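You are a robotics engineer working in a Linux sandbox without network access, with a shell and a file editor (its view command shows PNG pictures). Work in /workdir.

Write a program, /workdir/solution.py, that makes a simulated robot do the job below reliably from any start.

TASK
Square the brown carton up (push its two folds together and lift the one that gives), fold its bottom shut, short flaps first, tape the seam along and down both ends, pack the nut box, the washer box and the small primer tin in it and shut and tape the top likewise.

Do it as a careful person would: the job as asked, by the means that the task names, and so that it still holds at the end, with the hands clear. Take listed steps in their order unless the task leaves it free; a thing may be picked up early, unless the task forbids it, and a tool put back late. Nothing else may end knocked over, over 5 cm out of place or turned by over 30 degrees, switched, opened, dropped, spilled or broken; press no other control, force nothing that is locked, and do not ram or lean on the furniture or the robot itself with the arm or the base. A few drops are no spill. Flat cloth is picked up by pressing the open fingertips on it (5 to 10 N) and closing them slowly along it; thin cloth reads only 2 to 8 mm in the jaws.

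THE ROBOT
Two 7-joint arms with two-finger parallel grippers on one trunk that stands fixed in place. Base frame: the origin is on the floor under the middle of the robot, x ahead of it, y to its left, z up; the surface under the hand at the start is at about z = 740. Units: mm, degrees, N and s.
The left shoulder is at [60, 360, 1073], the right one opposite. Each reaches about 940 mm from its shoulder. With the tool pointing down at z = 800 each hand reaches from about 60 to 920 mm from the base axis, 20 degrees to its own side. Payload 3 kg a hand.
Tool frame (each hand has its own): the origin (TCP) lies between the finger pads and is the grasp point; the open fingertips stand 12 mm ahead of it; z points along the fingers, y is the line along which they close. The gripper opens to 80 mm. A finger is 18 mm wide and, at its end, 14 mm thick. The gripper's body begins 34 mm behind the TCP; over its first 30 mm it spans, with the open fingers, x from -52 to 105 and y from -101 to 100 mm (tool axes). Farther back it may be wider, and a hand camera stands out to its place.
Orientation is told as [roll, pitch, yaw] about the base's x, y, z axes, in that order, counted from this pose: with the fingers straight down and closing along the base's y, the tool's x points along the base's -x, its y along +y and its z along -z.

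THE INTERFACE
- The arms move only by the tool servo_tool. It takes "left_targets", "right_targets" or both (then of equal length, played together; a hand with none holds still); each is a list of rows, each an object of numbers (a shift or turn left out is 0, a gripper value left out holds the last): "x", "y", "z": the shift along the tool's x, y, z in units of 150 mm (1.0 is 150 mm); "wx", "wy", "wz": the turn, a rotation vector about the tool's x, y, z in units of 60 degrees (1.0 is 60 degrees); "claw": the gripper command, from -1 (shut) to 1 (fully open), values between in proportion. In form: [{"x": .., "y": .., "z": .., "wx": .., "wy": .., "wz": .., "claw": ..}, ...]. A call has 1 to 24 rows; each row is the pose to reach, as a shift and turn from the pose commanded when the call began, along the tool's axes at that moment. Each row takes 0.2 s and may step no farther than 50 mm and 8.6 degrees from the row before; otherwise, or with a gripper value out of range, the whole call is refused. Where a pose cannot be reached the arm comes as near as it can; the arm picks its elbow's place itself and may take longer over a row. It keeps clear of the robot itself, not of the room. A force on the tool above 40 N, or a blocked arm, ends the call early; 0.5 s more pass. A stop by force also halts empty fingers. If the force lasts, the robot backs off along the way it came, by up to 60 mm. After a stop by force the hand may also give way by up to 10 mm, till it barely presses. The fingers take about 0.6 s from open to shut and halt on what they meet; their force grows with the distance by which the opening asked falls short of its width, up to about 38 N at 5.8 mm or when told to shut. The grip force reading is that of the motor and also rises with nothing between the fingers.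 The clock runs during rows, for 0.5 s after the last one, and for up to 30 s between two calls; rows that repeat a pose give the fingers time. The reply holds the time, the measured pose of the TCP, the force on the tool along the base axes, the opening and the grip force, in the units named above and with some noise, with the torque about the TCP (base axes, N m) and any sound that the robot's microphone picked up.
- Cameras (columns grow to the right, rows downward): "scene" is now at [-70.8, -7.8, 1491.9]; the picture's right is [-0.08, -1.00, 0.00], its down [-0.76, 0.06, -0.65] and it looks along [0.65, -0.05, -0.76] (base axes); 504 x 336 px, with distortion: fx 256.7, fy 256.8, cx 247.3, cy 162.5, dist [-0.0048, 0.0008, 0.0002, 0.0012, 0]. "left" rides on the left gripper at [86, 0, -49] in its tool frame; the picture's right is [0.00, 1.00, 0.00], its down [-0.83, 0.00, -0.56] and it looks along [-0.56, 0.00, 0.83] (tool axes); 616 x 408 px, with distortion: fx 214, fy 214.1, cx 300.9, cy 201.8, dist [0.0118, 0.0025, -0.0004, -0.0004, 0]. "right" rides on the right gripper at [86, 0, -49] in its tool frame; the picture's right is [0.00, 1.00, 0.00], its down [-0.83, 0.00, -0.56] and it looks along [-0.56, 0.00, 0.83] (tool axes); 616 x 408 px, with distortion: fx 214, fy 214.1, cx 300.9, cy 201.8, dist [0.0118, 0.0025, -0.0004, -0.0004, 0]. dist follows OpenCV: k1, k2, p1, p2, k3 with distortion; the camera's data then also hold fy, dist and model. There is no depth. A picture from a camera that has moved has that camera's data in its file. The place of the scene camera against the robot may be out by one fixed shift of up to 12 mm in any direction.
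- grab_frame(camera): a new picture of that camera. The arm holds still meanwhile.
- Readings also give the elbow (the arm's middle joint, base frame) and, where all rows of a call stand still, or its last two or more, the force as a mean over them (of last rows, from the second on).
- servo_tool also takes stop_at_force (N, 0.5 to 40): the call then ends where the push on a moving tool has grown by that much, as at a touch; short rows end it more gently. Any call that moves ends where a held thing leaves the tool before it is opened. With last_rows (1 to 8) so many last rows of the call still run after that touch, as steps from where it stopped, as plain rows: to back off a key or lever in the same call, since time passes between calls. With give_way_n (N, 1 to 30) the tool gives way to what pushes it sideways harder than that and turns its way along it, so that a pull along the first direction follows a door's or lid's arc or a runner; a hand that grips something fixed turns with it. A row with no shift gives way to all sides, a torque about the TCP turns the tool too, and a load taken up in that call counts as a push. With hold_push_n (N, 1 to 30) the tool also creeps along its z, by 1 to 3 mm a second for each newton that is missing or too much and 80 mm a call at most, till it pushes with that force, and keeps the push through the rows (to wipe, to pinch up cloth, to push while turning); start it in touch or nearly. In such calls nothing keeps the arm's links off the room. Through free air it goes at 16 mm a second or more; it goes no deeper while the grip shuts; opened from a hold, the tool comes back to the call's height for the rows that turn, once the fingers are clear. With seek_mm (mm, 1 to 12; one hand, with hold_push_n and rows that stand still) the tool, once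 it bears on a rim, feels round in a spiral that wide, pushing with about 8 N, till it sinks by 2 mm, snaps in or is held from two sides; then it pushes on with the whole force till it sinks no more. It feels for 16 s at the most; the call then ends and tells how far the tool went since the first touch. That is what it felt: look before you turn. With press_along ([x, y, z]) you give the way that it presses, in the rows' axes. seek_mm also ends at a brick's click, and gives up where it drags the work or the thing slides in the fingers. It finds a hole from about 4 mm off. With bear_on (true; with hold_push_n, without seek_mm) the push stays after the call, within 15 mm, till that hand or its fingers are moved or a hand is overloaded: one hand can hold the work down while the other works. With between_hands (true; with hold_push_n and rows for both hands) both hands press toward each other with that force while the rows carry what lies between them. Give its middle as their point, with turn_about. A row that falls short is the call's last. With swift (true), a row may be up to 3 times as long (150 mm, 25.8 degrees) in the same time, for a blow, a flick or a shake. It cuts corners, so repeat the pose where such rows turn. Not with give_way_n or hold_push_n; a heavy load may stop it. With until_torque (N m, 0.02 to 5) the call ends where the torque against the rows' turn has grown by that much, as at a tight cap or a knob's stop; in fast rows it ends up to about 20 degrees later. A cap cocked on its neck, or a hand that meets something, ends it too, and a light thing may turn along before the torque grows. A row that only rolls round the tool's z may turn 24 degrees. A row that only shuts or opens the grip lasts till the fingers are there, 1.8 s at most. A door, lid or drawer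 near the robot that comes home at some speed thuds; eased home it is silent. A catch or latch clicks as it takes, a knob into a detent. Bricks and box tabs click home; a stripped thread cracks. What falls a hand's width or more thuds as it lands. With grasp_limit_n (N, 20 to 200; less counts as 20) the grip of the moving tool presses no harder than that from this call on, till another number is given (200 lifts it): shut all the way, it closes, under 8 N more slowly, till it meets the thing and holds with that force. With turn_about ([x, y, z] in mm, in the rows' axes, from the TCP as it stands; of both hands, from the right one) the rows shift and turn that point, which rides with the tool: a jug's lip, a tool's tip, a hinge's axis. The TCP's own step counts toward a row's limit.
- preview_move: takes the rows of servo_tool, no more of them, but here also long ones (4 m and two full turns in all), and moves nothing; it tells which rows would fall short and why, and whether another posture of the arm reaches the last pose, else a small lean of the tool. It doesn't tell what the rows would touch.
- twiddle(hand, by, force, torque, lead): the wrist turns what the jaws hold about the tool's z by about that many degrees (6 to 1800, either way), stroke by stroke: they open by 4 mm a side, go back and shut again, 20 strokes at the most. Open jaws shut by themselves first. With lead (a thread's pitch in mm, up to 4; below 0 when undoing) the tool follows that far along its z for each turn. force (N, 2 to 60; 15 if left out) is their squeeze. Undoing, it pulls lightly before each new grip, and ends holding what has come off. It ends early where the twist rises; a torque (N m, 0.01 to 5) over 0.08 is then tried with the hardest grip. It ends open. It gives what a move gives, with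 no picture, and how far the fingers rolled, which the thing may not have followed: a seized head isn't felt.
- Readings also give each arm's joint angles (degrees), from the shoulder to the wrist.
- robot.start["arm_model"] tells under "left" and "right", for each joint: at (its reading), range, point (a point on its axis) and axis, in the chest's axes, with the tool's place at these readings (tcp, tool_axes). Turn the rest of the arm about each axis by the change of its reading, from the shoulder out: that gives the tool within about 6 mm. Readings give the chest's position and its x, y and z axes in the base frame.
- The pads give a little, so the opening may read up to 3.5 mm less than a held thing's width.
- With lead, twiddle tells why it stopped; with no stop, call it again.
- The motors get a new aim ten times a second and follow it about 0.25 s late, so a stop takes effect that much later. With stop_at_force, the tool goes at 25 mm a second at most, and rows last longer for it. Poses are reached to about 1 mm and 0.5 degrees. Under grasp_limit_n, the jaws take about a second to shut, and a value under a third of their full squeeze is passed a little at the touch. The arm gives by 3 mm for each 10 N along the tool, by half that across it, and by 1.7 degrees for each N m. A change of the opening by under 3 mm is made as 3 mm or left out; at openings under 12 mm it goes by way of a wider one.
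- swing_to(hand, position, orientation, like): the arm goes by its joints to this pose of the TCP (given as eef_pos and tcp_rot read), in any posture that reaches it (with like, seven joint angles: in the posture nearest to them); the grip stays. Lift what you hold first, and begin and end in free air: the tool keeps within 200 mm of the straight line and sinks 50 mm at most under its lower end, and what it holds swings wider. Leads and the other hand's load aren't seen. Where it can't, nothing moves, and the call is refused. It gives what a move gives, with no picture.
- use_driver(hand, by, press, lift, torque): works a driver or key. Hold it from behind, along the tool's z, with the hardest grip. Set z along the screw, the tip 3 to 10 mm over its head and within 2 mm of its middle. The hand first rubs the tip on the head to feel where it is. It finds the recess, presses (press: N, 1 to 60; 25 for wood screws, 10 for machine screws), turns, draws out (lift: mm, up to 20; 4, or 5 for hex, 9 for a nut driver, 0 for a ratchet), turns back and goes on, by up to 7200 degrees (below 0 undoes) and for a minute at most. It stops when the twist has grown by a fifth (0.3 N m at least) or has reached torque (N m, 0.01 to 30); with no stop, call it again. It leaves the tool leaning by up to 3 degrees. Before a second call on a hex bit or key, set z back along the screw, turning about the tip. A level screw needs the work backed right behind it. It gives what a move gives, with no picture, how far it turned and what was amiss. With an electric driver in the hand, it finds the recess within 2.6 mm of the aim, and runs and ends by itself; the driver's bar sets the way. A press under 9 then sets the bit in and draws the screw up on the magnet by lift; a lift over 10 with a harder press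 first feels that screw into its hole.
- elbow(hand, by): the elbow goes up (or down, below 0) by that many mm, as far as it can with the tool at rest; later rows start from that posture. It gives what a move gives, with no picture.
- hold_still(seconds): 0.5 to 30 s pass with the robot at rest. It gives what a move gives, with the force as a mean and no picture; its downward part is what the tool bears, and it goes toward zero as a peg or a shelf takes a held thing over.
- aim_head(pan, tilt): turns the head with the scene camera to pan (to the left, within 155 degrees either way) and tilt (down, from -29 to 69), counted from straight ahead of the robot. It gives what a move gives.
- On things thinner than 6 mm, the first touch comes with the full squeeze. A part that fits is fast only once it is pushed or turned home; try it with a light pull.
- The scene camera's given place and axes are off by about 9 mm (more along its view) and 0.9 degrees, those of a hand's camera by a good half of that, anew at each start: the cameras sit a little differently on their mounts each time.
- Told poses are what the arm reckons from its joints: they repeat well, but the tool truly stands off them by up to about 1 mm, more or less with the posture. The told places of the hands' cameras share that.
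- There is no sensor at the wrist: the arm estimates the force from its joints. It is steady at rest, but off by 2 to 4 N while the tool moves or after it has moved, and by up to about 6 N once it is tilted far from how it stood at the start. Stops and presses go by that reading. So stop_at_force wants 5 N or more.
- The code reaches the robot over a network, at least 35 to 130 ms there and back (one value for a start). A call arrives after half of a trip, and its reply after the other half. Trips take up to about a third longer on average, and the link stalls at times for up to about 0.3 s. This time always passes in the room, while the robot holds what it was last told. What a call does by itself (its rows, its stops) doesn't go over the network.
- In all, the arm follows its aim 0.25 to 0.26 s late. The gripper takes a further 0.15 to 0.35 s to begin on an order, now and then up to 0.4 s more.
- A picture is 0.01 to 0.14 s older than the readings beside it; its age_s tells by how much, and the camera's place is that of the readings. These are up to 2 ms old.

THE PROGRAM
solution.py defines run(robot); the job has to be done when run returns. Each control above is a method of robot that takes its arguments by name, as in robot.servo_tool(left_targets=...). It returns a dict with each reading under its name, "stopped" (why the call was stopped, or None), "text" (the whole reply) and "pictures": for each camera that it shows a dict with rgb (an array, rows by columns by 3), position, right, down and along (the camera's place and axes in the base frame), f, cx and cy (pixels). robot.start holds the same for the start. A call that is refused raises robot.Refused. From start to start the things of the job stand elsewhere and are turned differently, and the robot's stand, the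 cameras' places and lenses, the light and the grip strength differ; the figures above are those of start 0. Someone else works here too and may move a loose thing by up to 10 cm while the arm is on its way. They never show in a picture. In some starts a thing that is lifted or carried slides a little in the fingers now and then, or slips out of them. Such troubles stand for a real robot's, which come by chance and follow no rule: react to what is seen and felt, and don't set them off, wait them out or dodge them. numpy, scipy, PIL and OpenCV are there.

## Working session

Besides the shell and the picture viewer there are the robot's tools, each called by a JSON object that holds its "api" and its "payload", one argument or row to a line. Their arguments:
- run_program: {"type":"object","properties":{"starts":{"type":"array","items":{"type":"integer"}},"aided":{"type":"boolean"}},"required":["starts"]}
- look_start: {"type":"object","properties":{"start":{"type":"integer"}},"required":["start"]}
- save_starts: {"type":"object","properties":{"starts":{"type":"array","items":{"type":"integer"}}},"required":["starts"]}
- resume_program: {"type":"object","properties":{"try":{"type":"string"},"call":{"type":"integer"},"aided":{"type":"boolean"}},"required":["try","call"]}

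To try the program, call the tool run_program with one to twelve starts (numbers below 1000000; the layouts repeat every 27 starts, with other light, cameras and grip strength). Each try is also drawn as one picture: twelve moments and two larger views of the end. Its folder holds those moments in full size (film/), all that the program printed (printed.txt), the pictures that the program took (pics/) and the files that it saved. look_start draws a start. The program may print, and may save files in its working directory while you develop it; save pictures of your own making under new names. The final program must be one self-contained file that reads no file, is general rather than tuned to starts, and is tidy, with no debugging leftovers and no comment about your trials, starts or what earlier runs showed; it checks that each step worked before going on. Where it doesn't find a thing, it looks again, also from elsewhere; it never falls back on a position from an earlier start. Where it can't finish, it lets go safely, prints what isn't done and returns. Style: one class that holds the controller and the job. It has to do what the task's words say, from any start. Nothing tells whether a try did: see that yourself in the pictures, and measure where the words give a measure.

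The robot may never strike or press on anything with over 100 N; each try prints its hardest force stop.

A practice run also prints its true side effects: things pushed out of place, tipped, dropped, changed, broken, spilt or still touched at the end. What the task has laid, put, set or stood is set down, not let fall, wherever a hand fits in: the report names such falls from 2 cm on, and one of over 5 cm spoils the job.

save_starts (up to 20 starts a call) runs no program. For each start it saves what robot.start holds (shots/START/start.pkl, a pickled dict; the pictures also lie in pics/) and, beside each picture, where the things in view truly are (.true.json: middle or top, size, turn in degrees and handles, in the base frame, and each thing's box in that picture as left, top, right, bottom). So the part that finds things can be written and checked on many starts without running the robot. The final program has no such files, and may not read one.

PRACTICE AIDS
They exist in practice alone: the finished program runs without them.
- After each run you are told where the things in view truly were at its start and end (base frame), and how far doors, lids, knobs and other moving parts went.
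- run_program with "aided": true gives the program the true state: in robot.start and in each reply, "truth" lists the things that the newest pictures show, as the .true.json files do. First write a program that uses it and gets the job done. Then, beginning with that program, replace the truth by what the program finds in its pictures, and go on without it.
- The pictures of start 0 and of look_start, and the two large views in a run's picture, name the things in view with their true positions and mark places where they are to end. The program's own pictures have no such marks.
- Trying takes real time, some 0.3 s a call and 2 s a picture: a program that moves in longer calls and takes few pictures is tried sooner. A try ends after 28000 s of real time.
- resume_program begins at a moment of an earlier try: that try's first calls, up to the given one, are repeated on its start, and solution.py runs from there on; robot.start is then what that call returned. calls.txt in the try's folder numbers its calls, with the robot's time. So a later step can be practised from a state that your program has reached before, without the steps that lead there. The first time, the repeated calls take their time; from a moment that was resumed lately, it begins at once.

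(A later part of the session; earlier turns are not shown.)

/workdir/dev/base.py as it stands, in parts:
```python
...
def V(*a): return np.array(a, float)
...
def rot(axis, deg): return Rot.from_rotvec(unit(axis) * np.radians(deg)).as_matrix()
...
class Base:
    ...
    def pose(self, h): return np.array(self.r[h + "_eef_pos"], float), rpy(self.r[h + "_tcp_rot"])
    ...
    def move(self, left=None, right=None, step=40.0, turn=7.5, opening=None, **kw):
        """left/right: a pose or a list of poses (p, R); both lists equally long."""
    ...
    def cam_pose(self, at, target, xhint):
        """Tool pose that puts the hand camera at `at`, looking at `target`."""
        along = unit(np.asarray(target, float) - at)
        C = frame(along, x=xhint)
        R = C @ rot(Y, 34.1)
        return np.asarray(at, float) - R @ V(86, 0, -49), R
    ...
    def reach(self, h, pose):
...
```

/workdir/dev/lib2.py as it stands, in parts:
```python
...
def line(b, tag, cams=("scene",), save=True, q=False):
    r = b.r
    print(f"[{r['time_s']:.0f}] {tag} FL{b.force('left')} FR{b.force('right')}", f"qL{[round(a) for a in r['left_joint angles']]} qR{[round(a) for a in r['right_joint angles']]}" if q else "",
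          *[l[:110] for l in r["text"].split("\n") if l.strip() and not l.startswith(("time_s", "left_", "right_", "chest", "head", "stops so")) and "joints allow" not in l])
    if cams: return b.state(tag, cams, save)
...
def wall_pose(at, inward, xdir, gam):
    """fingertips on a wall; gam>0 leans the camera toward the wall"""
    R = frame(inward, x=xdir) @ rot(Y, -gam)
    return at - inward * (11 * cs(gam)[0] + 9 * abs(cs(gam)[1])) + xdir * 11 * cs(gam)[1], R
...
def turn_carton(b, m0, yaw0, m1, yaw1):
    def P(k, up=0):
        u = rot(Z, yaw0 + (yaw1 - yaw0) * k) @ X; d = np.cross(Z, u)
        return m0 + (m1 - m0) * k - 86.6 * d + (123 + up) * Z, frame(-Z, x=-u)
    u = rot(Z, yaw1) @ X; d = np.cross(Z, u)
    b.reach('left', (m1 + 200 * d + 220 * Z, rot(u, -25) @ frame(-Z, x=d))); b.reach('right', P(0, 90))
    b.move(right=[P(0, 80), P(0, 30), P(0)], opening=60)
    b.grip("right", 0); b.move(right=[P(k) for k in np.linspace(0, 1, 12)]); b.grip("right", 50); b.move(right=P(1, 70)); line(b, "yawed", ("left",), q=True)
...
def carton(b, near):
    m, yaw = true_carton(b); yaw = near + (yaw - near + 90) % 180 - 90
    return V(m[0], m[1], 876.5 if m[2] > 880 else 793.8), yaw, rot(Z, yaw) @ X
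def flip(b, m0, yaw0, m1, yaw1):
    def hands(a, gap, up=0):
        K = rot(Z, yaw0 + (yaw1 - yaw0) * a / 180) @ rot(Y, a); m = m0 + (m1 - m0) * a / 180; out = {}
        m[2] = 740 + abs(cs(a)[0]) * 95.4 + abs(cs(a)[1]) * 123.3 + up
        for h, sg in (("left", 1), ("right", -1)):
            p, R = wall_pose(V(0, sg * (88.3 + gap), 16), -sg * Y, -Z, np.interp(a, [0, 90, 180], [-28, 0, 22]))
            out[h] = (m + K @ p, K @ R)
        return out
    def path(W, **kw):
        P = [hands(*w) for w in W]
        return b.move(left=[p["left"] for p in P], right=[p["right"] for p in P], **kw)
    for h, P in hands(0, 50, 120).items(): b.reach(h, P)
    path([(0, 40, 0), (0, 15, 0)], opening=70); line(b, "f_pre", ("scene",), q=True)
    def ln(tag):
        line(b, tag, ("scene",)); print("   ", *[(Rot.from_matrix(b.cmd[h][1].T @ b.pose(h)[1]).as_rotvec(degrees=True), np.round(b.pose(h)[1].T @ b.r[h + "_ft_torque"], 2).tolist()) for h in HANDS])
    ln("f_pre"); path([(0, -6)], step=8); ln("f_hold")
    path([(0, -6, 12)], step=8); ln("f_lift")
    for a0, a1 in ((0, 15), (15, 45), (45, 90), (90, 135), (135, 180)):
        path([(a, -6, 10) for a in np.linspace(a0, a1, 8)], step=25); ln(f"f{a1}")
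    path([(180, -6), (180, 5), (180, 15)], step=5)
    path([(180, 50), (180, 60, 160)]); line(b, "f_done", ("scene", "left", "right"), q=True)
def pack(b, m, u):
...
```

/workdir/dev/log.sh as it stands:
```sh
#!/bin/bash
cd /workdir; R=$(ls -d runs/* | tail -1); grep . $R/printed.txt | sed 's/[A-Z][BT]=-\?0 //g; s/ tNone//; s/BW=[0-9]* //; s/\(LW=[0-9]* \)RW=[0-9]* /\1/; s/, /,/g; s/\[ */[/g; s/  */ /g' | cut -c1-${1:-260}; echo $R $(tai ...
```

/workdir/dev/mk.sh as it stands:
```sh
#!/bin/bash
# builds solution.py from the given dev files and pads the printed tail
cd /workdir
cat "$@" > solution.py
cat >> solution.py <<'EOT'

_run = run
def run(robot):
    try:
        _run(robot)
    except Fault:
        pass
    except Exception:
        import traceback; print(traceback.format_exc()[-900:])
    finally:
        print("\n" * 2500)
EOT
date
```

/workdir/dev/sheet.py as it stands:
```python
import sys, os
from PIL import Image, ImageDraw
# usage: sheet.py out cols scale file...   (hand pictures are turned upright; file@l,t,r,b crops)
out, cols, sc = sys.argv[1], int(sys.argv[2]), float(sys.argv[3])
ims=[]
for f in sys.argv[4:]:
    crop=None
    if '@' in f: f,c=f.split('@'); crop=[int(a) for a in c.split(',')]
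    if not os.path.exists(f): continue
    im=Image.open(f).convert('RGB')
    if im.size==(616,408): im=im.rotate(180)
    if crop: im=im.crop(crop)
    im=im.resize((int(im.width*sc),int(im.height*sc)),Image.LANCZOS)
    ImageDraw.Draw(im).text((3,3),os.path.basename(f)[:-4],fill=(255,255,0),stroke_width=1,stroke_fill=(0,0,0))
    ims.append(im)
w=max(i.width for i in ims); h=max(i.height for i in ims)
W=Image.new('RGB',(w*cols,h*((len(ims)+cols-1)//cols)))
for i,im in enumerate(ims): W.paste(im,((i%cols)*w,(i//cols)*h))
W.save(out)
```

```bash
cd /workdir; dev/log.sh | sed 's/BB=90 //; s/FB=90 //; s/LB=90 //; s/RB=90 //; s/array//g'
```

```text
[149] t_touch FL[0. 1. 8.9] FR[-2.3 -0.1 -3.5] 
 roller [136.3 0.5 -52.8] [-16,56,18,61,73,91,69]
[153] t_50 FL[0.9 0. 8.6] FR[-4.8 0.2 4.1] heard: rip,rip
 roller [47.9 -0.7 10.4] [-22,34,20,90,76,92,64]
[162] hold FL[-1.9 -0.1 13.4] FR[-6.6 0.8 2.5] 
 roller [48. -1.1 10.4] [-22,34,20,90,76,92,64]
[168] t_end FL[-1.9 0.4 13.4] FR[-5.5 1.2 2. ] heard: rip
 TRUE t_end: BT=1 FT=1 LW=90 | carton:[636,-316,876] y3.0 t90 inside:[631,-230,921] y3.0
 roller [-109.8 -0.6 7.4] [-32,-12,14,158,73,104,-29]
[171] t_c2 FL[-2.7 0.4 12.7] FR[-6.3 2.1 -2.3] 
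 TRUE t_c2: BT=1 FT=1 LW=90 | carton:[636,-317,876] y3.0 t90 inside:[631,-230,921] y3.0
 roller [-135.5 -1.5 -5. ] [-33,-11,12,164,69,103,-46]
[172] t_15 FL[-1.8 -0.1 12.3] FR[-7.4 1. -1.4] 
 TRUE t_15: BT=1 FT=1 LW=90 | carton:[636,-317,876] y3.0 t90 inside:[631,-230,921] y3.0
 roller [-134.5 -0.4 -16.3] [-32,-8,12,164,69,101,-50]
[174] t_35 FL[-0.2 0. 11.9] FR[-9.8 1.1 0.2] heard: rip
 TRUE t_35: BT=1 FT=1 LW=90 | carton:[638,-316,876] y3.0 t90 inside:[632,-230,921] y3.0
 roller [-133.5 0.1 -36.2] [-32,-2,12,163,68,98,-58]
[175] t_down FL[1.2 -0.2 12.3] FR[-12.4 -0.3 0.7] heard: rip
 TRUE t_down: BT=1 FT=1 LW=90 | carton:[638,-316,876] y3.0 t90 inside:[633,-229,921] y3.0
 roller [-132.9 0.2 -56.7] [-32,3,12,162,68,96,-60]
[178] cut FL[0.2 0.6 12.4] FR[-9.8 -0.5 -2.1] heard: snap
 TRUE cut: BT=1 FT=1 LW=90 | carton:[638,-316,876] y3.0 t90 inside:[633,-229,921] y3.0
 roller [-132.6 0.3 -55.6] [-29,-4,13,152,74,101,-10]
[191] gun_back FL[-0.9 -2.6 0.7] FR[0.7 -1. 1.1] 
 TRUE gun_back: BT=2 FT=1 LW=90 | carton:[638,-316,876] y3.0 t90 inside:[633,-229,921] y3.0
swing refused right it found no way there; nothing moved [16. 74.7 -9.9 14.6 -0.4 122.6 -85.8] [-29.2,32.8,0.6,94.6,-0.5,52.5,-34.2] [807.9 -208.7 957.8]
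[194.9] FAULT
 l p[676.9 -165.5 1017.1] e[-0.8 0.2 0.5] r[0.2 -35.2 -87. ] F[-0.7 -2.7 -1.9] T[-0.04,-0.29,0.0] o75.9 g0.1 q[30,42,9,74,30,45,-69]
 r p[761.3 -355.4 948.3] e[102.1 333.5 29.3] r[21.7 15.6 69.6] F[1.1 -1.1 -2.3] T[0.18,0.06,-0.01] o45.1 g0.0 q[0,69,10,24,-14,113,-64]
 right hand out of reach,approached as far as the arm can: row 10 (row 10: the arm is stretched; short by 39.0 mm and 7.0 degrees)
 TRUE fault: BT=2 FT=1 LW=90 | carton:[638,-316,876] y3.0 t90 inside:[633,-229,921] y3.0
runs/039_start7 145 195.2 s grab_frame 06:47:24
```

```bash
cd /workdir; tail -9 runs/039_start7/calls.txt | tr '\n' ';'; cat > dev/p10.py <<'E'
def run(robot):
    b = Base(robot)
    b.truth.update({"nut box": dict(centre=[702, 14, 759], yaw=-88), "washer box": dict(centre=[828, 53, 756], yaw=-174), "small primer tin": dict(centre=[629, 113, 760], yaw=0)})
    m, yaw, u = carton(b, 0)
    flip(b, m, yaw, V(600, -220, 0), 0)
    m, yaw, u = carton(b, 0); assert m[2] < 800
    turn_carton(b, m, yaw, V(570, -200, m[2]), -80)
    m, yaw, u = carton(b, -75)
    b.reach("right", b.cam_pose(m + 260 * u + 150 * Z, m + 100 * u, -Z)); line(b, "end_wall", ("right",))
    b.reach("left", b.cam_pose(m - 260 * u + 150 * Z, m - 100 * u, -Z)); line(b, "end_wall", ("left",))
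    pack(b, m, u)
E
dev/mk.sh dev/base.py dev/lib2.py dev/p10.py
```

```text
137 190.0 s servo_tool;138 191.3 s servo_tool;139 191.4 s grab_frame;140 191.5 s grab_frame;141 191.6 s grab_frame;142 194.9 s servo_tool;143 195.0 s grab_frame;144 195.1 s grab_frame;145 195.2 s grab_frame;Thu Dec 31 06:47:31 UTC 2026
```

{"api": "resume_program", "payload": {
  "try": "039_start7",
  "call": 139,
  "aided": true
}}

```text
start 7: the program ran to its end; ended at 218 s after 26 calls; force stops 0; side effects: none; picture: runs/040_start7/film.png
truly, at the start (base frame, mm): brown carton middle [624.0, -200.0, 742.0], turned -83.0 degrees; nut box middle [702.0, 14.0, 759.0], turned -88.0 degrees; brown carton inside top [580.0, -206.0, 828.0], turned -83.0 degrees; washer box middle [828.0, 53.0, 756.0], turned -174.0 degrees; small primer tin middle [629.0, 113.0, 760.0], turned 17.0 degrees; brown carton left bottom flap middle [531.0, -176.0, 749.0], turned to 0.0 degrees (shut 90.0, open 0.0); brown carton front bottom flap middle [531.0, -212.0, 742.0], turned to 0.0 degrees (shut 90.0, open 0.0); brown carton back bottom flap middle [551.0, -380.0, 752.0], turned to 0.0 degrees (shut 90.0, open 0.0); brown carton left wall middle [620.0, -166.0, 749.0], turned to 2.0 degrees (shut 90.0, open 0.0); brown carton back wall middle [644.0, -369.0, 752.0], turned to 178.0 degrees (shut 90.0, open 0.0); brown carton left top flap middle [709.0, -155.0, 749.0], turned to 0.0 degrees (shut 90.0, open 0.0); brown carton front top flap middle [717.0, -189.0, 742.0], turned to 0.0 degrees (shut 90.0, open 0.0); brown carton back top flap middle [738.0, -358.0, 752.0], turned to 0.0 degrees (shut 90.0, open 0.0)
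truly, at the end (base frame, mm): brown carton middle [579.0, -306.0, 876.0], turned 0.0 degrees; nut box middle [702.0, 14.0, 759.0], turned -88.0 degrees; brown carton inside top [579.0, -220.0, 921.0], turned 0.0 degrees; washer box middle [828.0, 53.0, 756.0], turned -174.0 degrees; small primer tin middle [629.0, 113.0, 760.0], turned 17.0 degrees; brown carton back wall middle [579.0, -133.0, 876.0], turned to 90.2 degrees (shut 90.0, open 0.0); brown carton back bottom flap middle [579.0, -176.0, 927.0], turned to 90.2 degrees (shut 90.0, open 0.0); brown carton front bottom flap middle [579.0, -263.0, 927.0], turned to 90.2 degrees (shut 90.0, open 0.0); brown carton right bottom flap middle [657.0, -219.0, 923.0], turned to 89.9 degrees (shut 90.0, open 0.0); brown carton left bottom flap middle [500.0, -220.0, 923.0], turned to 89.9 degrees (shut 90.0, open 0.0); brown carton back top flap middle [579.0, -133.0, 783.0], turned to 0.8 degrees (shut 90.0, open 0.0); brown carton front top flap middle [579.0, -306.0, 783.0], turned to 0.0 degrees (shut 90.0, open 0.0); brown carton right wall middle [701.0, -219.0, 876.0], turned to 89.8 degrees (shut 90.0, open 0.0); brown carton left wall middle [457.0, -220.0, 876.0], turned to 89.8 degrees (shut 90.0, open 0.0); brown carton left top flap middle [457.0, -220.0, 787.0], turned to 0.0 degrees (shut 90.0, open 0.0); red tape gun middle [698.0, -668.0, 769.0], turned 6.0 degrees
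truly, parts that move: brown carton left bottom flap turns from 90 (shut) to 0 (open) degrees: 0 at the start, 0 to 90 on the way, 89.9 at the end; brown carton front bottom flap turns from 90 (shut) to 0 (open) degrees: 0 at the start, 0 to 90.3 on the way, 90.2 at the end; brown carton back bottom flap turns from 90 (shut) to 0 (open) degrees: 0 at the start, 0 to 90.3 on the way, 90.2 at the end; brown carton left wall turns from 90 (shut) to 0 (open) degrees: 2 at the start, 2 to 89.8 on the way, 89.8 at the end; brown carton back wall turns from 90 (shut) to 0 (open) degrees: 178 at the start, 90.2 to 178 on the way, 90.2 at the end; brown carton left top flap turns from 90 (shut) to 0 (open) degrees: 0 at the start, 0 to 0 on the way, 0 at the end; brown carton front top flap turns from 90 (shut) to 0 (open) degrees: 0 at the start, -0.6 to 1.4 on the way, 0 at the end; brown carton back top flap turns from 90 (shut) to 0 (open) degrees: 0 at the start, 0 to 1.5 on the way, 0.8 at the end
```

```bash
cd /workdir; dev/log.sh | sed 's/BB=90 //; s/FB=90 //; s/LB=90 //; s/RB=90 //; s/array//g'
```

```text
[198] f_pre FL[-1.7 0.4 -1.3] FR[-4.3 0.5 2.2] qL[27,44,8,96,94,42,-134] qR[-25,38,12,107,54,73,-142]
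 TRUE f_pre: BT=2 FT=1 LW=90 | carton:[638,-316,876] y3.0 t90 inside:[633,-229,921] y3.0
[198] f_pre FL[-1.7 0.4 -1.3] FR[-4.3 0.5 2.2] 
 TRUE f_pre: BT=2 FT=1 LW=90 | carton:[638,-316,876] y3.0 t90 inside:[633,-229,921] y3.0
 (([0. ,-0.1,-0. ]),[-0.05,-0.27,0.14]) (([0.,-0.,-0.]),[0.75,0.0,0.14])
[200] f_hold FL[-1.7 11.5 1.2] FR[-3.3 -12.6 0.2] 
 TRUE f_hold: BT=1 FT=1 LW=90 | carton:[637,-315,876] y3.0 t90 inside:[632,-229,921] y3.0
 (([-0.2, 0.2,-0.1]),[0.22,0.02,0.28]) (([0.1, 0.3,-0.1]),[0.59,-0.17,0.0])
[201] f_lift FL[-2.2 12.2 -2.8] FR[-3.6 -13.6 3. ] 
 TRUE f_lift: BT=1 FT=1 LW=90 | carton:[637,-316,876] y3.0 t90 inside:[632,-229,921] y3.0
 (([-0.1, 0.2,-0. ]),[0.23,-0.3,0.22]) (([0.1, 0.3,-0.1]),[0.55,-0.02,0.15])
[203] f15 FL[-1.8 11.6 -1.5] FR[-3.8 -13.5 1.6] 
 TRUE f15: BT=1 FT=1 LW=90 | carton:[636,-315,876] y3.0 t90 inside:[632,-228,921] y3.0
 (([-0. , 0.1,-0.2]),[0.38,-0.35,0.07]) (([0.1,0.2,0.1]),[0.6,-0.28,0.05])
[206] f45 FL[-1. 9. -2.] FR[-4.3 -11. 0.1] 
 TRUE f45: BT=1 LW=90 | carton:[633,-314,878] y3.0 t90 inside:[629,-227,923] y3.0
 (([-1.1,-0.2,-0.4]),[-0.17,-0.13,0.07]) (([1.1,-0.3, 0.1]),[0.89,-0.73,0.21])
[208] f90 FL[-0.8 12.2 7.6] FR[-3. -14.1 9.2] 
 TRUE f90: FT=-1 LW=90 | carton:[622,-311,876] y2.0 t90 inside:[618,-224,921] y2.0
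 (([0.1,-0.8, 0.2]),[0.15,0.21,0.09]) (([-0.1,-0.3,-0.1]),[-0.13,-0.75,0.15])
[210] f135 FL[-0.8 10.5 1.4] FR[-5.9 -12.3 3.9] 
 TRUE f135: LW=90 | carton:[605,-309,909] y1.0 t90 inside:[620,-222,951] y1.0
 (([-0.1,-0.3, 0.3]),[-0.06,0.39,0.15]) (([-0.4,-0.2,-0.6]),[-0.77,-0.63,0.02])
[212] f180 FL[-1. 10.7 0.1] FR[-4.3 -12.9 2.2] 
 TRUE f180: BT=1 LW=90 | carton:[579,-307,876] y0.0 t90 inside:[579,-220,921] y0.0
 (([-0. ,-0.3,-0.2]),[-0.24,0.15,0.05]) (([-0.1,-0.1,-0.1]),[-0.56,0.02,0.13])
[217] f_done FL[-1.5 -2.7 1.9] FR[-5.3 0.8 1.3] qL[10,26,20,111,87,49,50] qR[-20,21,-2,114,60,89,40]
 TRUE f_done: BT=1 LW=90 | carton:[579,-306,876] y0.0 t90 inside:[579,-220,921] y0.0
Traceback (most recent call last):
 File "solution.py",line 377,in run
 _run(robot)
 ~~~~^^^^^^^
 File "solution.py",line 367,in run
 m,yaw,u = carton(b,0); assert m[2] < 800
 ^^^^^^^^^^
AssertionError
runs/040_start7 165 217.5 s grab_frame 06:49:38
```

```bash
cd /workdir; cat > dev/p11.py <<'E'
def run(robot):
    b = Base(robot)
    m, yaw, u = carton(b, 0)
    def hands(gam, gap, z):
        K = rot(Z, yaw); out = {}
        for h, sg in (("left", 1), ("right", -1)):
            p, R = wall_pose(V(0, sg * (88.3 + gap), z - m[2]), -sg * Y, -Z, gam)
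            out[h] = (m + K @ p, K @ R)
        return out
    def path(W, **kw):
        P = [hands(*w) for w in W]
        return b.move(left=[p["left"] for p in P], right=[p["right"] for p in P], **kw)
    def ln(tag): line(b, tag, ("left", "scene")); print("   ", b.pose("left")[0], b.pose("right")[0])
    for h, P in hands(-28, 50, 970).items(): b.reach(h, P)
    for gam, z in ((-28, 851), (-28, 880), (-12, 880), (0, 880)):
        path([(gam, 40, z), (gam, 12, z)], opening=70)
        path([(gam, -6, z)], step=8); ln(f"hold{gam}_{z}")
        path([(gam, -6, z + 20)], step=8); ln(f"lift{gam}_{z}")
        path([(gam, -6, z)], step=8); ln(f"low{gam}_{z}")
E
dev/mk.sh dev/base.py dev/lib2.py dev/p11.py
```

```text
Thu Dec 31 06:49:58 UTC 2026
```

{"api": "resume_program", "payload": {
  "try": "039_start7",
  "call": 139,
  "aided": true
}}

```text
start 7: the program ran to its end; ended at 219 s after 43 calls; force stops 0; side effects: parcel is still touched; parcel back is still touched; picture: runs/041_start7/film.png
truly, at the start (base frame, mm): brown carton middle [624.0, -200.0, 742.0], turned -83.0 degrees; nut box middle [702.0, 14.0, 759.0], turned -88.0 degrees; brown carton inside top [580.0, -206.0, 828.0], turned -83.0 degrees; washer box middle [828.0, 53.0, 756.0], turned -174.0 degrees; small primer tin middle [629.0, 113.0, 760.0], turned 17.0 degrees; brown carton left bottom flap middle [531.0, -176.0, 749.0], turned to 0.0 degrees (shut 90.0, open 0.0); brown carton front bottom flap middle [531.0, -212.0, 742.0], turned to 0.0 degrees (shut 90.0, open 0.0); brown carton back bottom flap middle [551.0, -380.0, 752.0], turned to 0.0 degrees (shut 90.0, open 0.0); brown carton left wall middle [620.0, -166.0, 749.0], turned to 2.0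 degrees (shut 90.0, open 0.0); brown carton back wall middle [644.0, -369.0, 752.0], turned to 178.0 degrees (shut 90.0, open 0.0); brown carton left top flap middle [709.0, -155.0, 749.0], turned to 0.0 degrees (shut 90.0, open 0.0); brown carton front top flap middle [717.0, -189.0, 742.0], turned to 0.0 degrees (shut 90.0, open 0.0); brown carton back top flap middle [738.0, -358.0, 752.0], turned to 0.0 degrees (shut 90.0, open 0.0)
truly, at the end (base frame, mm): brown carton middle [636.0, -317.0, 876.0], turned 3.0 degrees; nut box middle [702.0, 14.0, 759.0], turned -88.0 degrees; brown carton inside top [633.0, -230.0, 921.0], turned 3.0 degrees; small primer tin middle [629.0, 113.0, 760.0], turned 17.0 degrees; brown carton back wall middle [629.0, -143.0, 876.0], turned to 90.2 degrees (shut 90.0, open 0.0); brown carton front bottom flap middle [635.0, -274.0, 927.0], turned to 90.2 degrees (shut 90.0, open 0.0); brown carton back bottom flap middle [631.0, -186.0, 927.0], turned to 90.2 degrees (shut 90.0, open 0.0); brown carton back top flap middle [629.0, -144.0, 783.0], turned to 1.1 degrees (shut 90.0, open 0.0); brown carton front top flap middle [636.0, -316.0, 783.0], turned to 0.8 degrees (shut 90.0, open 0.0); brown carton left bottom flap middle [554.0, -234.0, 923.0], turned to 89.9 degrees (shut 90.0, open 0.0); brown carton left wall middle [511.0, -235.0, 876.0], turned to 89.8 degrees (shut 90.0, open 0.0); brown carton left top flap middle [511.0, -235.0, 787.0], turned to 0.0 degrees (shut 90.0, open 0.0); red tape gun middle [698.0, -668.0, 769.0], turned 6.0 degrees; carton leaflet middle [1020.0, -226.0, 873.0], turned -79.0 degrees
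truly, parts that move: brown carton left bottom flap turns from 90 (shut) to 0 (open) degrees: 0 at the start, 0 to 90 on the way, 89.9 at the end; brown carton front bottom flap turns from 90 (shut) to 0 (open) degrees: 0 at the start, 0 to 90.2 on the way, 90.2 at the end; brown carton back bottom flap turns from 90 (shut) to 0 (open) degrees: 0 at the start, 0 to 90.3 on the way, 90.2 at the end; brown carton left wall turns from 90 (shut) to 0 (open) degrees: 2 at the start, 2 to 89.8 on the way, 89.8 at the end; brown carton back wall turns from 90 (shut) to 0 (open) degrees: 178 at the start, 90.2 to 178 on the way, 90.2 at the end; brown carton left top flap turns from 90 (shut) to 0 (open) degrees: 0 at the start, 0 to 0 on the way, 0 at the end; brown carton front top flap turns from 90 (shut) to 0 (open) degrees: 0 at the start, 0 to 0.8 on the way, 0.8 at the end; brown carton back top flap turns from 90 (shut) to 0 (open) degrees: 0 at the start, 0 to 1.5 on the way, 1.1 at the end
```

```bash
cd /workdir; dev/log.sh | sed 's/BB=90 //; s/FB=90 //; s/LB=90 //; s/RB=90 //; s/array//g';  python3 dev/sheet.py /tmp/s.png 3 0.8 runs/041_start7/{hold,lift,low}-28_851_l.png runs/041_start7/{hold,lift,low}0_880_l.png
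```

```text
[200] hold-28_851 FL[-1.3 10.9 -0.4] FR[-3.5 -11.1 1. ] 
 TRUE hold-28_851: BT=1 FT=1 LW=90 | inside:[633,-229,921] y3.0
 [629.7 -125.6 854.2] [639.2 -331.8 857.4]
[201] lift-28_851 FL[-2.1 11.2 -3.4] FR[-2.7 -12.7 2.4] 
 TRUE lift-28_851: BT=1 FT=1 LW=90 | inside:[633,-229,921] y3.0
 [630. -126.1 874.2] [639.1 -332.2 876.8]
[202] low-28_851 FL[-0.4 10.8 1.2] FR[-4.5 -11.9 1.1] 
 TRUE low-28_851: BT=1 FT=1 LW=90 | inside:[633,-229,921] y3.0
 [629.9 -126. 854.9] [638.8 -331.8 857.6]
[205] hold-28_880 FL[-1.8 11.2 0.3] FR[-2.8 -11.9 1.3] 
 TRUE hold-28_880: BT=1 LW=90 | inside:[633,-229,921] y3.0
 [629. -126. 883.6] [638.8 -331.9 885.9]
[206] lift-28_880 FL[-0.3 13.5 -1.5] FR[-3.8 -14.3 1.7] 
 TRUE lift-28_880: BT=1 LW=90 | inside:[633,-230,921] y3.0
 [629.7 -126.7 903.3] [638.8 -332.5 905.7]
[208] low-28_880 FL[-0.1 12.1 1.4] FR[-1.8 -13.3 2.6] 
 TRUE low-28_880: BT=1 LW=90 | inside:[633,-229,921] y3.0
 [629.4 -126.2 884.2] [638.7 -332. 886.2]
[210] hold-12_880 FL[-4.2 10.6 2.6] FR[-2.6 -13.3 0.6] 
 TRUE hold-12_880: BT=1 LW=90 | inside:[634,-230,921] y3.0
 [629. -128. 881.9] [639.5 -331.8 882.5]
[212] lift-12_880 FL[-3.1 11.8 -0.8] FR[-1.5 -12.9 1. ] 
 TRUE lift-12_880: BT=1 LW=90 | inside:[634,-229,940] y3.0
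 [629.3 -127.2 899.8] [639.1 -330.9 902.3]
[213] low-12_880 FL[-3. 11.3 1.8] FR[-4.6 -13.2 3.7] 
 TRUE low-12_880: BT=1 LW=90 | inside:[634,-230,921] y3.0
 [629.1 -127.9 881.9] [639.5 -331.5 882.7]
[216] hold0_880 FL[-5.8 12.7 2.9] FR[-4. -13.9 2.8] 
 TRUE hold0_880: BT=1 FT=1 LW=90 | inside:[633,-230,921] y3.0
 [628.7 -129.8 879.8] [639.5 -330.6 880.2]
[218] lift0_880 FL[-3.1 9.7 -1.2] FR[-4.1 -12.1 -0.4] 
 TRUE lift0_880: BT=1 FT=1 LW=90 | inside:[633,-229,940] y3.0
 [629.1 -129.3 898. ] [639.3 -330. 899.4]
[219] low0_880 FL[-5.4 12.2 3.9] FR[-2.9 -12.9 2.9] 
 TRUE low0_880: BT=1 FT=1 LW=90 | inside:[633,-230,921] y3.0
 [628.7 -129.7 879.8] [639.2 -330.3 880.2]
runs/041_start7 182 219.1 s grab_frame 06:51:21
```

View /tmp/s.png

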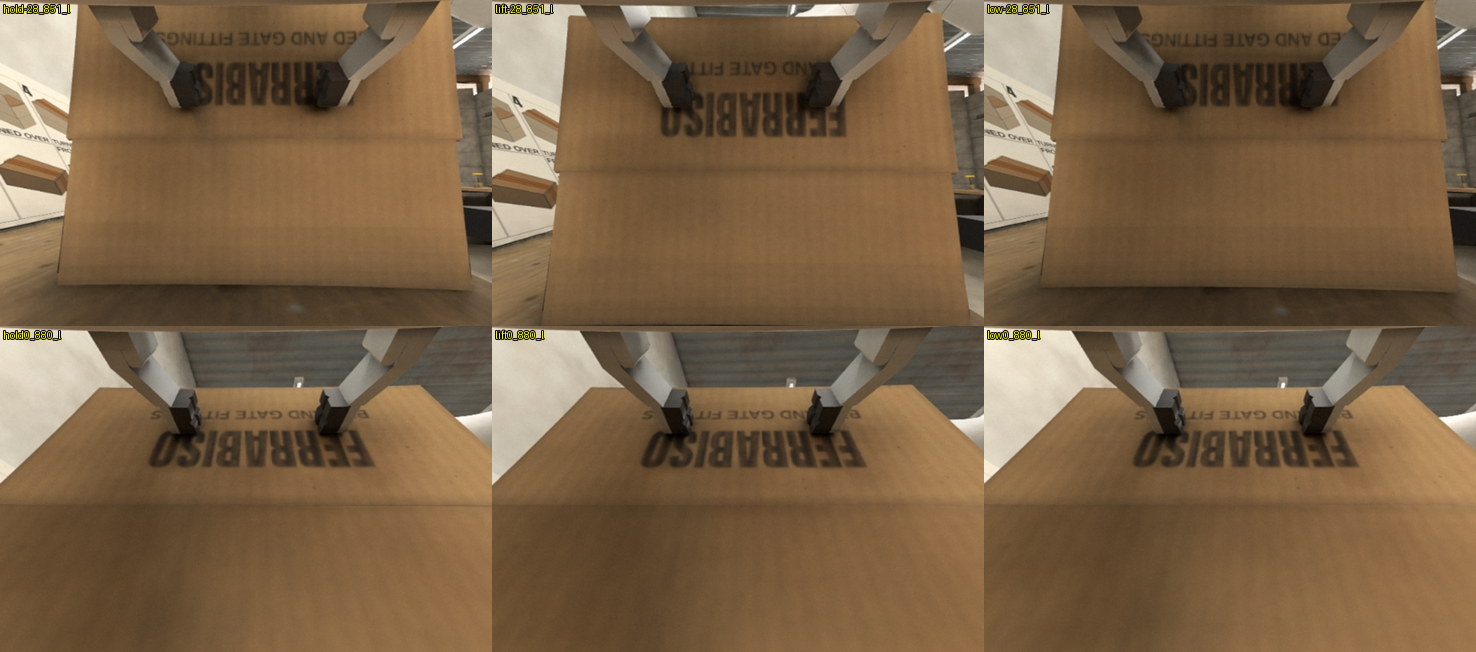

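```bash
cd /workdir; python3 - <<'E'
s=open('dev/lib2.py').read()
s=s.replace("V(0, sg * (88.3 + gap), 16), -sg * Y, -Z, np.interp(a, [0, 90, 180], [-28, 0, 22])","V(0, sg * (88.3 + gap), 24), -sg * Y, -Z, np.interp(a, [0, 90, 180], [-12, 0, 16])")
s=s.replace("path([(0, 40, 0), (0, 15, 0)], opening=70); line(b, \"f_pre\", (\"scene\",), q=True)","path([(0, 25, 60), (0, 15, 0)], opening=70)")
s=s.replace('ln("f_pre"); ','').replace("((0, 15), (15, 45), (45, 90), (90, 135), (135, 180))","((0, 45), (45, 90), (90, 135), (135, 180))").replace("path([(180, 50), (180, 60, 160)])","path([(180, 20, 40), (180, 60, 160)])")
open('dev/lib2.py','w').write(s)
E
dev/mk.sh dev/base.py dev/lib2.py dev/p10.py
```

```text
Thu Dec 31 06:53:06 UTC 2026
```

{"api": "resume_program", "payload": {
  "try": "039_start7",
  "call": 139,
  "aided": true
}}

```text
start 7: the program ran to its end; ended at 215 s after 24 calls; force stops 0; side effects: none; picture: runs/042_start7/film.png
truly, at the start (base frame, mm): brown carton middle [624.0, -200.0, 742.0], turned -83.0 degrees; nut box middle [702.0, 14.0, 759.0], turned -88.0 degrees; brown carton inside top [580.0, -206.0, 828.0], turned -83.0 degrees; washer box middle [828.0, 53.0, 756.0], turned -174.0 degrees; small primer tin middle [629.0, 113.0, 760.0], turned 17.0 degrees; brown carton left bottom flap middle [531.0, -176.0, 749.0], turned to 0.0 degrees (shut 90.0, open 0.0); brown carton front bottom flap middle [531.0, -212.0, 742.0], turned to 0.0 degrees (shut 90.0, open 0.0); brown carton back bottom flap middle [551.0, -380.0, 752.0], turned to 0.0 degrees (shut 90.0, open 0.0); brown carton left wall middle [620.0, -166.0, 749.0], turned to 2.0 degrees (shut 90.0, open 0.0); brown carton back wall middle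 [644.0, -369.0, 752.0], turned to 178.0 degrees (shut 90.0, open 0.0); brown carton left top flap middle [709.0, -155.0, 749.0], turned to 0.0 degrees (shut 90.0, open 0.0); brown carton front top flap middle [717.0, -189.0, 742.0], turned to 0.0 degrees (shut 90.0, open 0.0); brown carton back top flap middle [738.0, -358.0, 752.0], turned to 0.0 degrees (shut 90.0, open 0.0)
truly, at the end (base frame, mm): brown carton middle [600.0, -306.0, 792.0], turned 180.0 degrees; nut box middle [702.0, 14.0, 759.0], turned -88.0 degrees; washer box middle [828.0, 53.0, 756.0], turned -174.0 degrees; small primer tin middle [629.0, 113.0, 760.0], turned 17.0 degrees; brown carton back top flap middle [601.0, -133.0, 886.0], turned to 0.6 degrees (shut 90.0, open 0.0); brown carton front top flap middle [600.0, -306.0, 886.0], turned to 0.6 degrees (shut 90.0, open 0.0); brown carton back wall middle [601.0, -132.0, 792.0], turned to 90.2 degrees (shut 90.0, open 0.0); brown carton right top flap middle [479.0, -218.0, 882.0], turned to -0.0 degrees (shut 90.0, open 0.0); brown carton left top flap middle [722.0, -220.0, 882.0], turned to 0.0 degrees (shut 90.0, open 0.0); brown carton back bottom flap middle [601.0, -176.0, 742.0], turned to 90.2 degrees (shut 90.0, open 0.0); brown carton front bottom flap middle [600.0, -263.0, 742.0], turned to 90.2 degrees (shut 90.0, open 0.0); brown carton right wall middle [479.0, -218.0, 792.0], turned to 89.8 degrees (shut 90.0, open 0.0); brown carton left wall middle [722.0, -220.0, 792.0], turned to 89.8 degrees (shut 90.0, open 0.0); brown carton right bottom flap middle [522.0, -219.0, 746.0], turned to 90.0 degrees (shut 90.0, open 0.0); brown carton left bottom flap middle [679.0, -220.0, 746.0], turned to 89.9 degrees (shut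 90.0, open 0.0); red tape gun middle [698.0, -668.0, 769.0], turned 6.0 degrees
truly, parts that move: brown carton left bottom flap turns from 90 (shut) to 0 (open) degrees: 0 at the start, 0 to 90 on the way, 89.9 at the end; brown carton front bottom flap turns from 90 (shut) to 0 (open) degrees: 0 at the start, 0 to 90.2 on the way, 90.2 at the end; brown carton back bottom flap turns from 90 (shut) to 0 (open) degrees: 0 at the start, 0 to 90.3 on the way, 90.2 at the end; brown carton left wall turns from 90 (shut) to 0 (open) degrees: 2 at the start, 2 to 89.8 on the way, 89.8 at the end; brown carton back wall turns from 90 (shut) to 0 (open) degrees: 178 at the start, 90.2 to 178 on the way, 90.2 at the end; brown carton left top flap turns from 90 (shut) to 0 (open) degrees: 0 at the start, 0 to 0 on the way, 0 at the end; brown carton front top flap turns from 90 (shut) to 0 (open) degrees: 0 at the start, 0 to 0.6 on the way, 0.6 at the end; brown carton back top flap turns from 90 (shut) to 0 (open) degrees: 0 at the start, 0 to 1.5 on the way, 0.6 at the end
```

```bash
cd /workdir; dev/log.sh | sed 's/BB=90 //; s/FB=90 //; s/LB=90 //; s/RB=90 //; s/array//g'
```

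```text
[200] f_hold FL[-2.1 13.4 3. ] FR[-4.5 -12.8 0. ] 
 TRUE f_hold: BT=1 FT=1 LW=90 | carton:[638,-316,876] y3.0 t90 inside:[633,-229,921] y3.0
 (([0.1, 0.1,-0.2]),[0.37,-0.19,0.16]) (([0.1, 0.3,-0. ]),[0.86,-0.2,0.04])
[201] f_lift FL[-2.5 12.4 -3.7] FR[-3.6 -13.3 1.4] 
 TRUE f_lift: BT=1 FT=1 LW=90 | carton:[638,-315,888] y3.0 t91 inside:[634,-228,932] y3.0
 (([0.1, 0.2,-0.2]),[0.34,-0.49,0.16]) (([0.2,0.3,0. ]),[0.88,-0.06,0.2])
[203] f45 FL[-3.2 13. -0.3] FR[-4.5 -13. 0.8] 
 TRUE f45: BT=1 FT=1 LW=90 | carton:[658,-312,933] y2.0 t90 inside:[687,-225,964] y2.0
 (([-0. ,-0.1,-0.1]),[0.5,-0.31,0.11]) (([0.2,-0. , 0.3]),[0.74,-0.76,0.22])
[206] f90 FL[-2.5 11.9 0.6] FR[-4.8 -13.3 0.1] 
 TRUE f90: BT=1 FT=1 LW=90 | carton:[661,-310,873] y-162.0 t90
 (([0. ,-0.1,-0.2]),[0.41,0.23,0.35]) (([0.1,-0.4, 0.3]),[-0.24,-1.01,0.43])
[208] f135 FL[-2.6 12.6 -1.8] FR[-4.1 -12.7 1.2] 
 TRUE f135: BT=1 FT=1 LW=90 | carton:[639,-309,875] y-180.0 t91 inside:[671,-222,842] y-180.0
 (([-0.3,-0.5,-0.1]),[-0.18,0.46,0.29]) (([-0.2,-0.5, 0.2]),[-0.8,-0.48,0.38])
[210] f180 FL[-2.4 9. -0.3] FR[-3.6 -13.5 0.6] 
 TRUE f180: BT=1 FT=1 LW=90 | carton:[602,-307,803] y180.0 t91
 (([-0.2,-0.3,-0.3]),[-0.51,0.12,-0.02]) (([-0.4,-0.2, 0.2]),[-0.86,0.11,0.04])
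[214] f_done FL[-2.3 -1.5 -1.1] FR[-5.3 0.7 2.7] qL[1,29,29,111,90,50,44] qR[-21,24,-2,113,63,93,38]
 TRUE f_done: BT=1 FT=1 LW=90 | carton:[600,-306,792] y180.0 t90
Traceback (most recent call last):
 File "solution.py",line 377,in run
 _run(robot)
 ~~~~^^^^^^^
 File "solution.py",line 367,in run
 m,yaw,u = carton(b,0); assert m[2] < 800
 ~~~~~~^^^^^^
 File "solution.py",line 298,in carton
 m,yaw = true_carton(b); yaw = near + (yaw - near + 90) % 180 - 90
 ^^^^^^
TypeError: cannot unpack non-iterable NoneType object
runs/042_start7 163 214.6 s grab_frame 06:53:51
```

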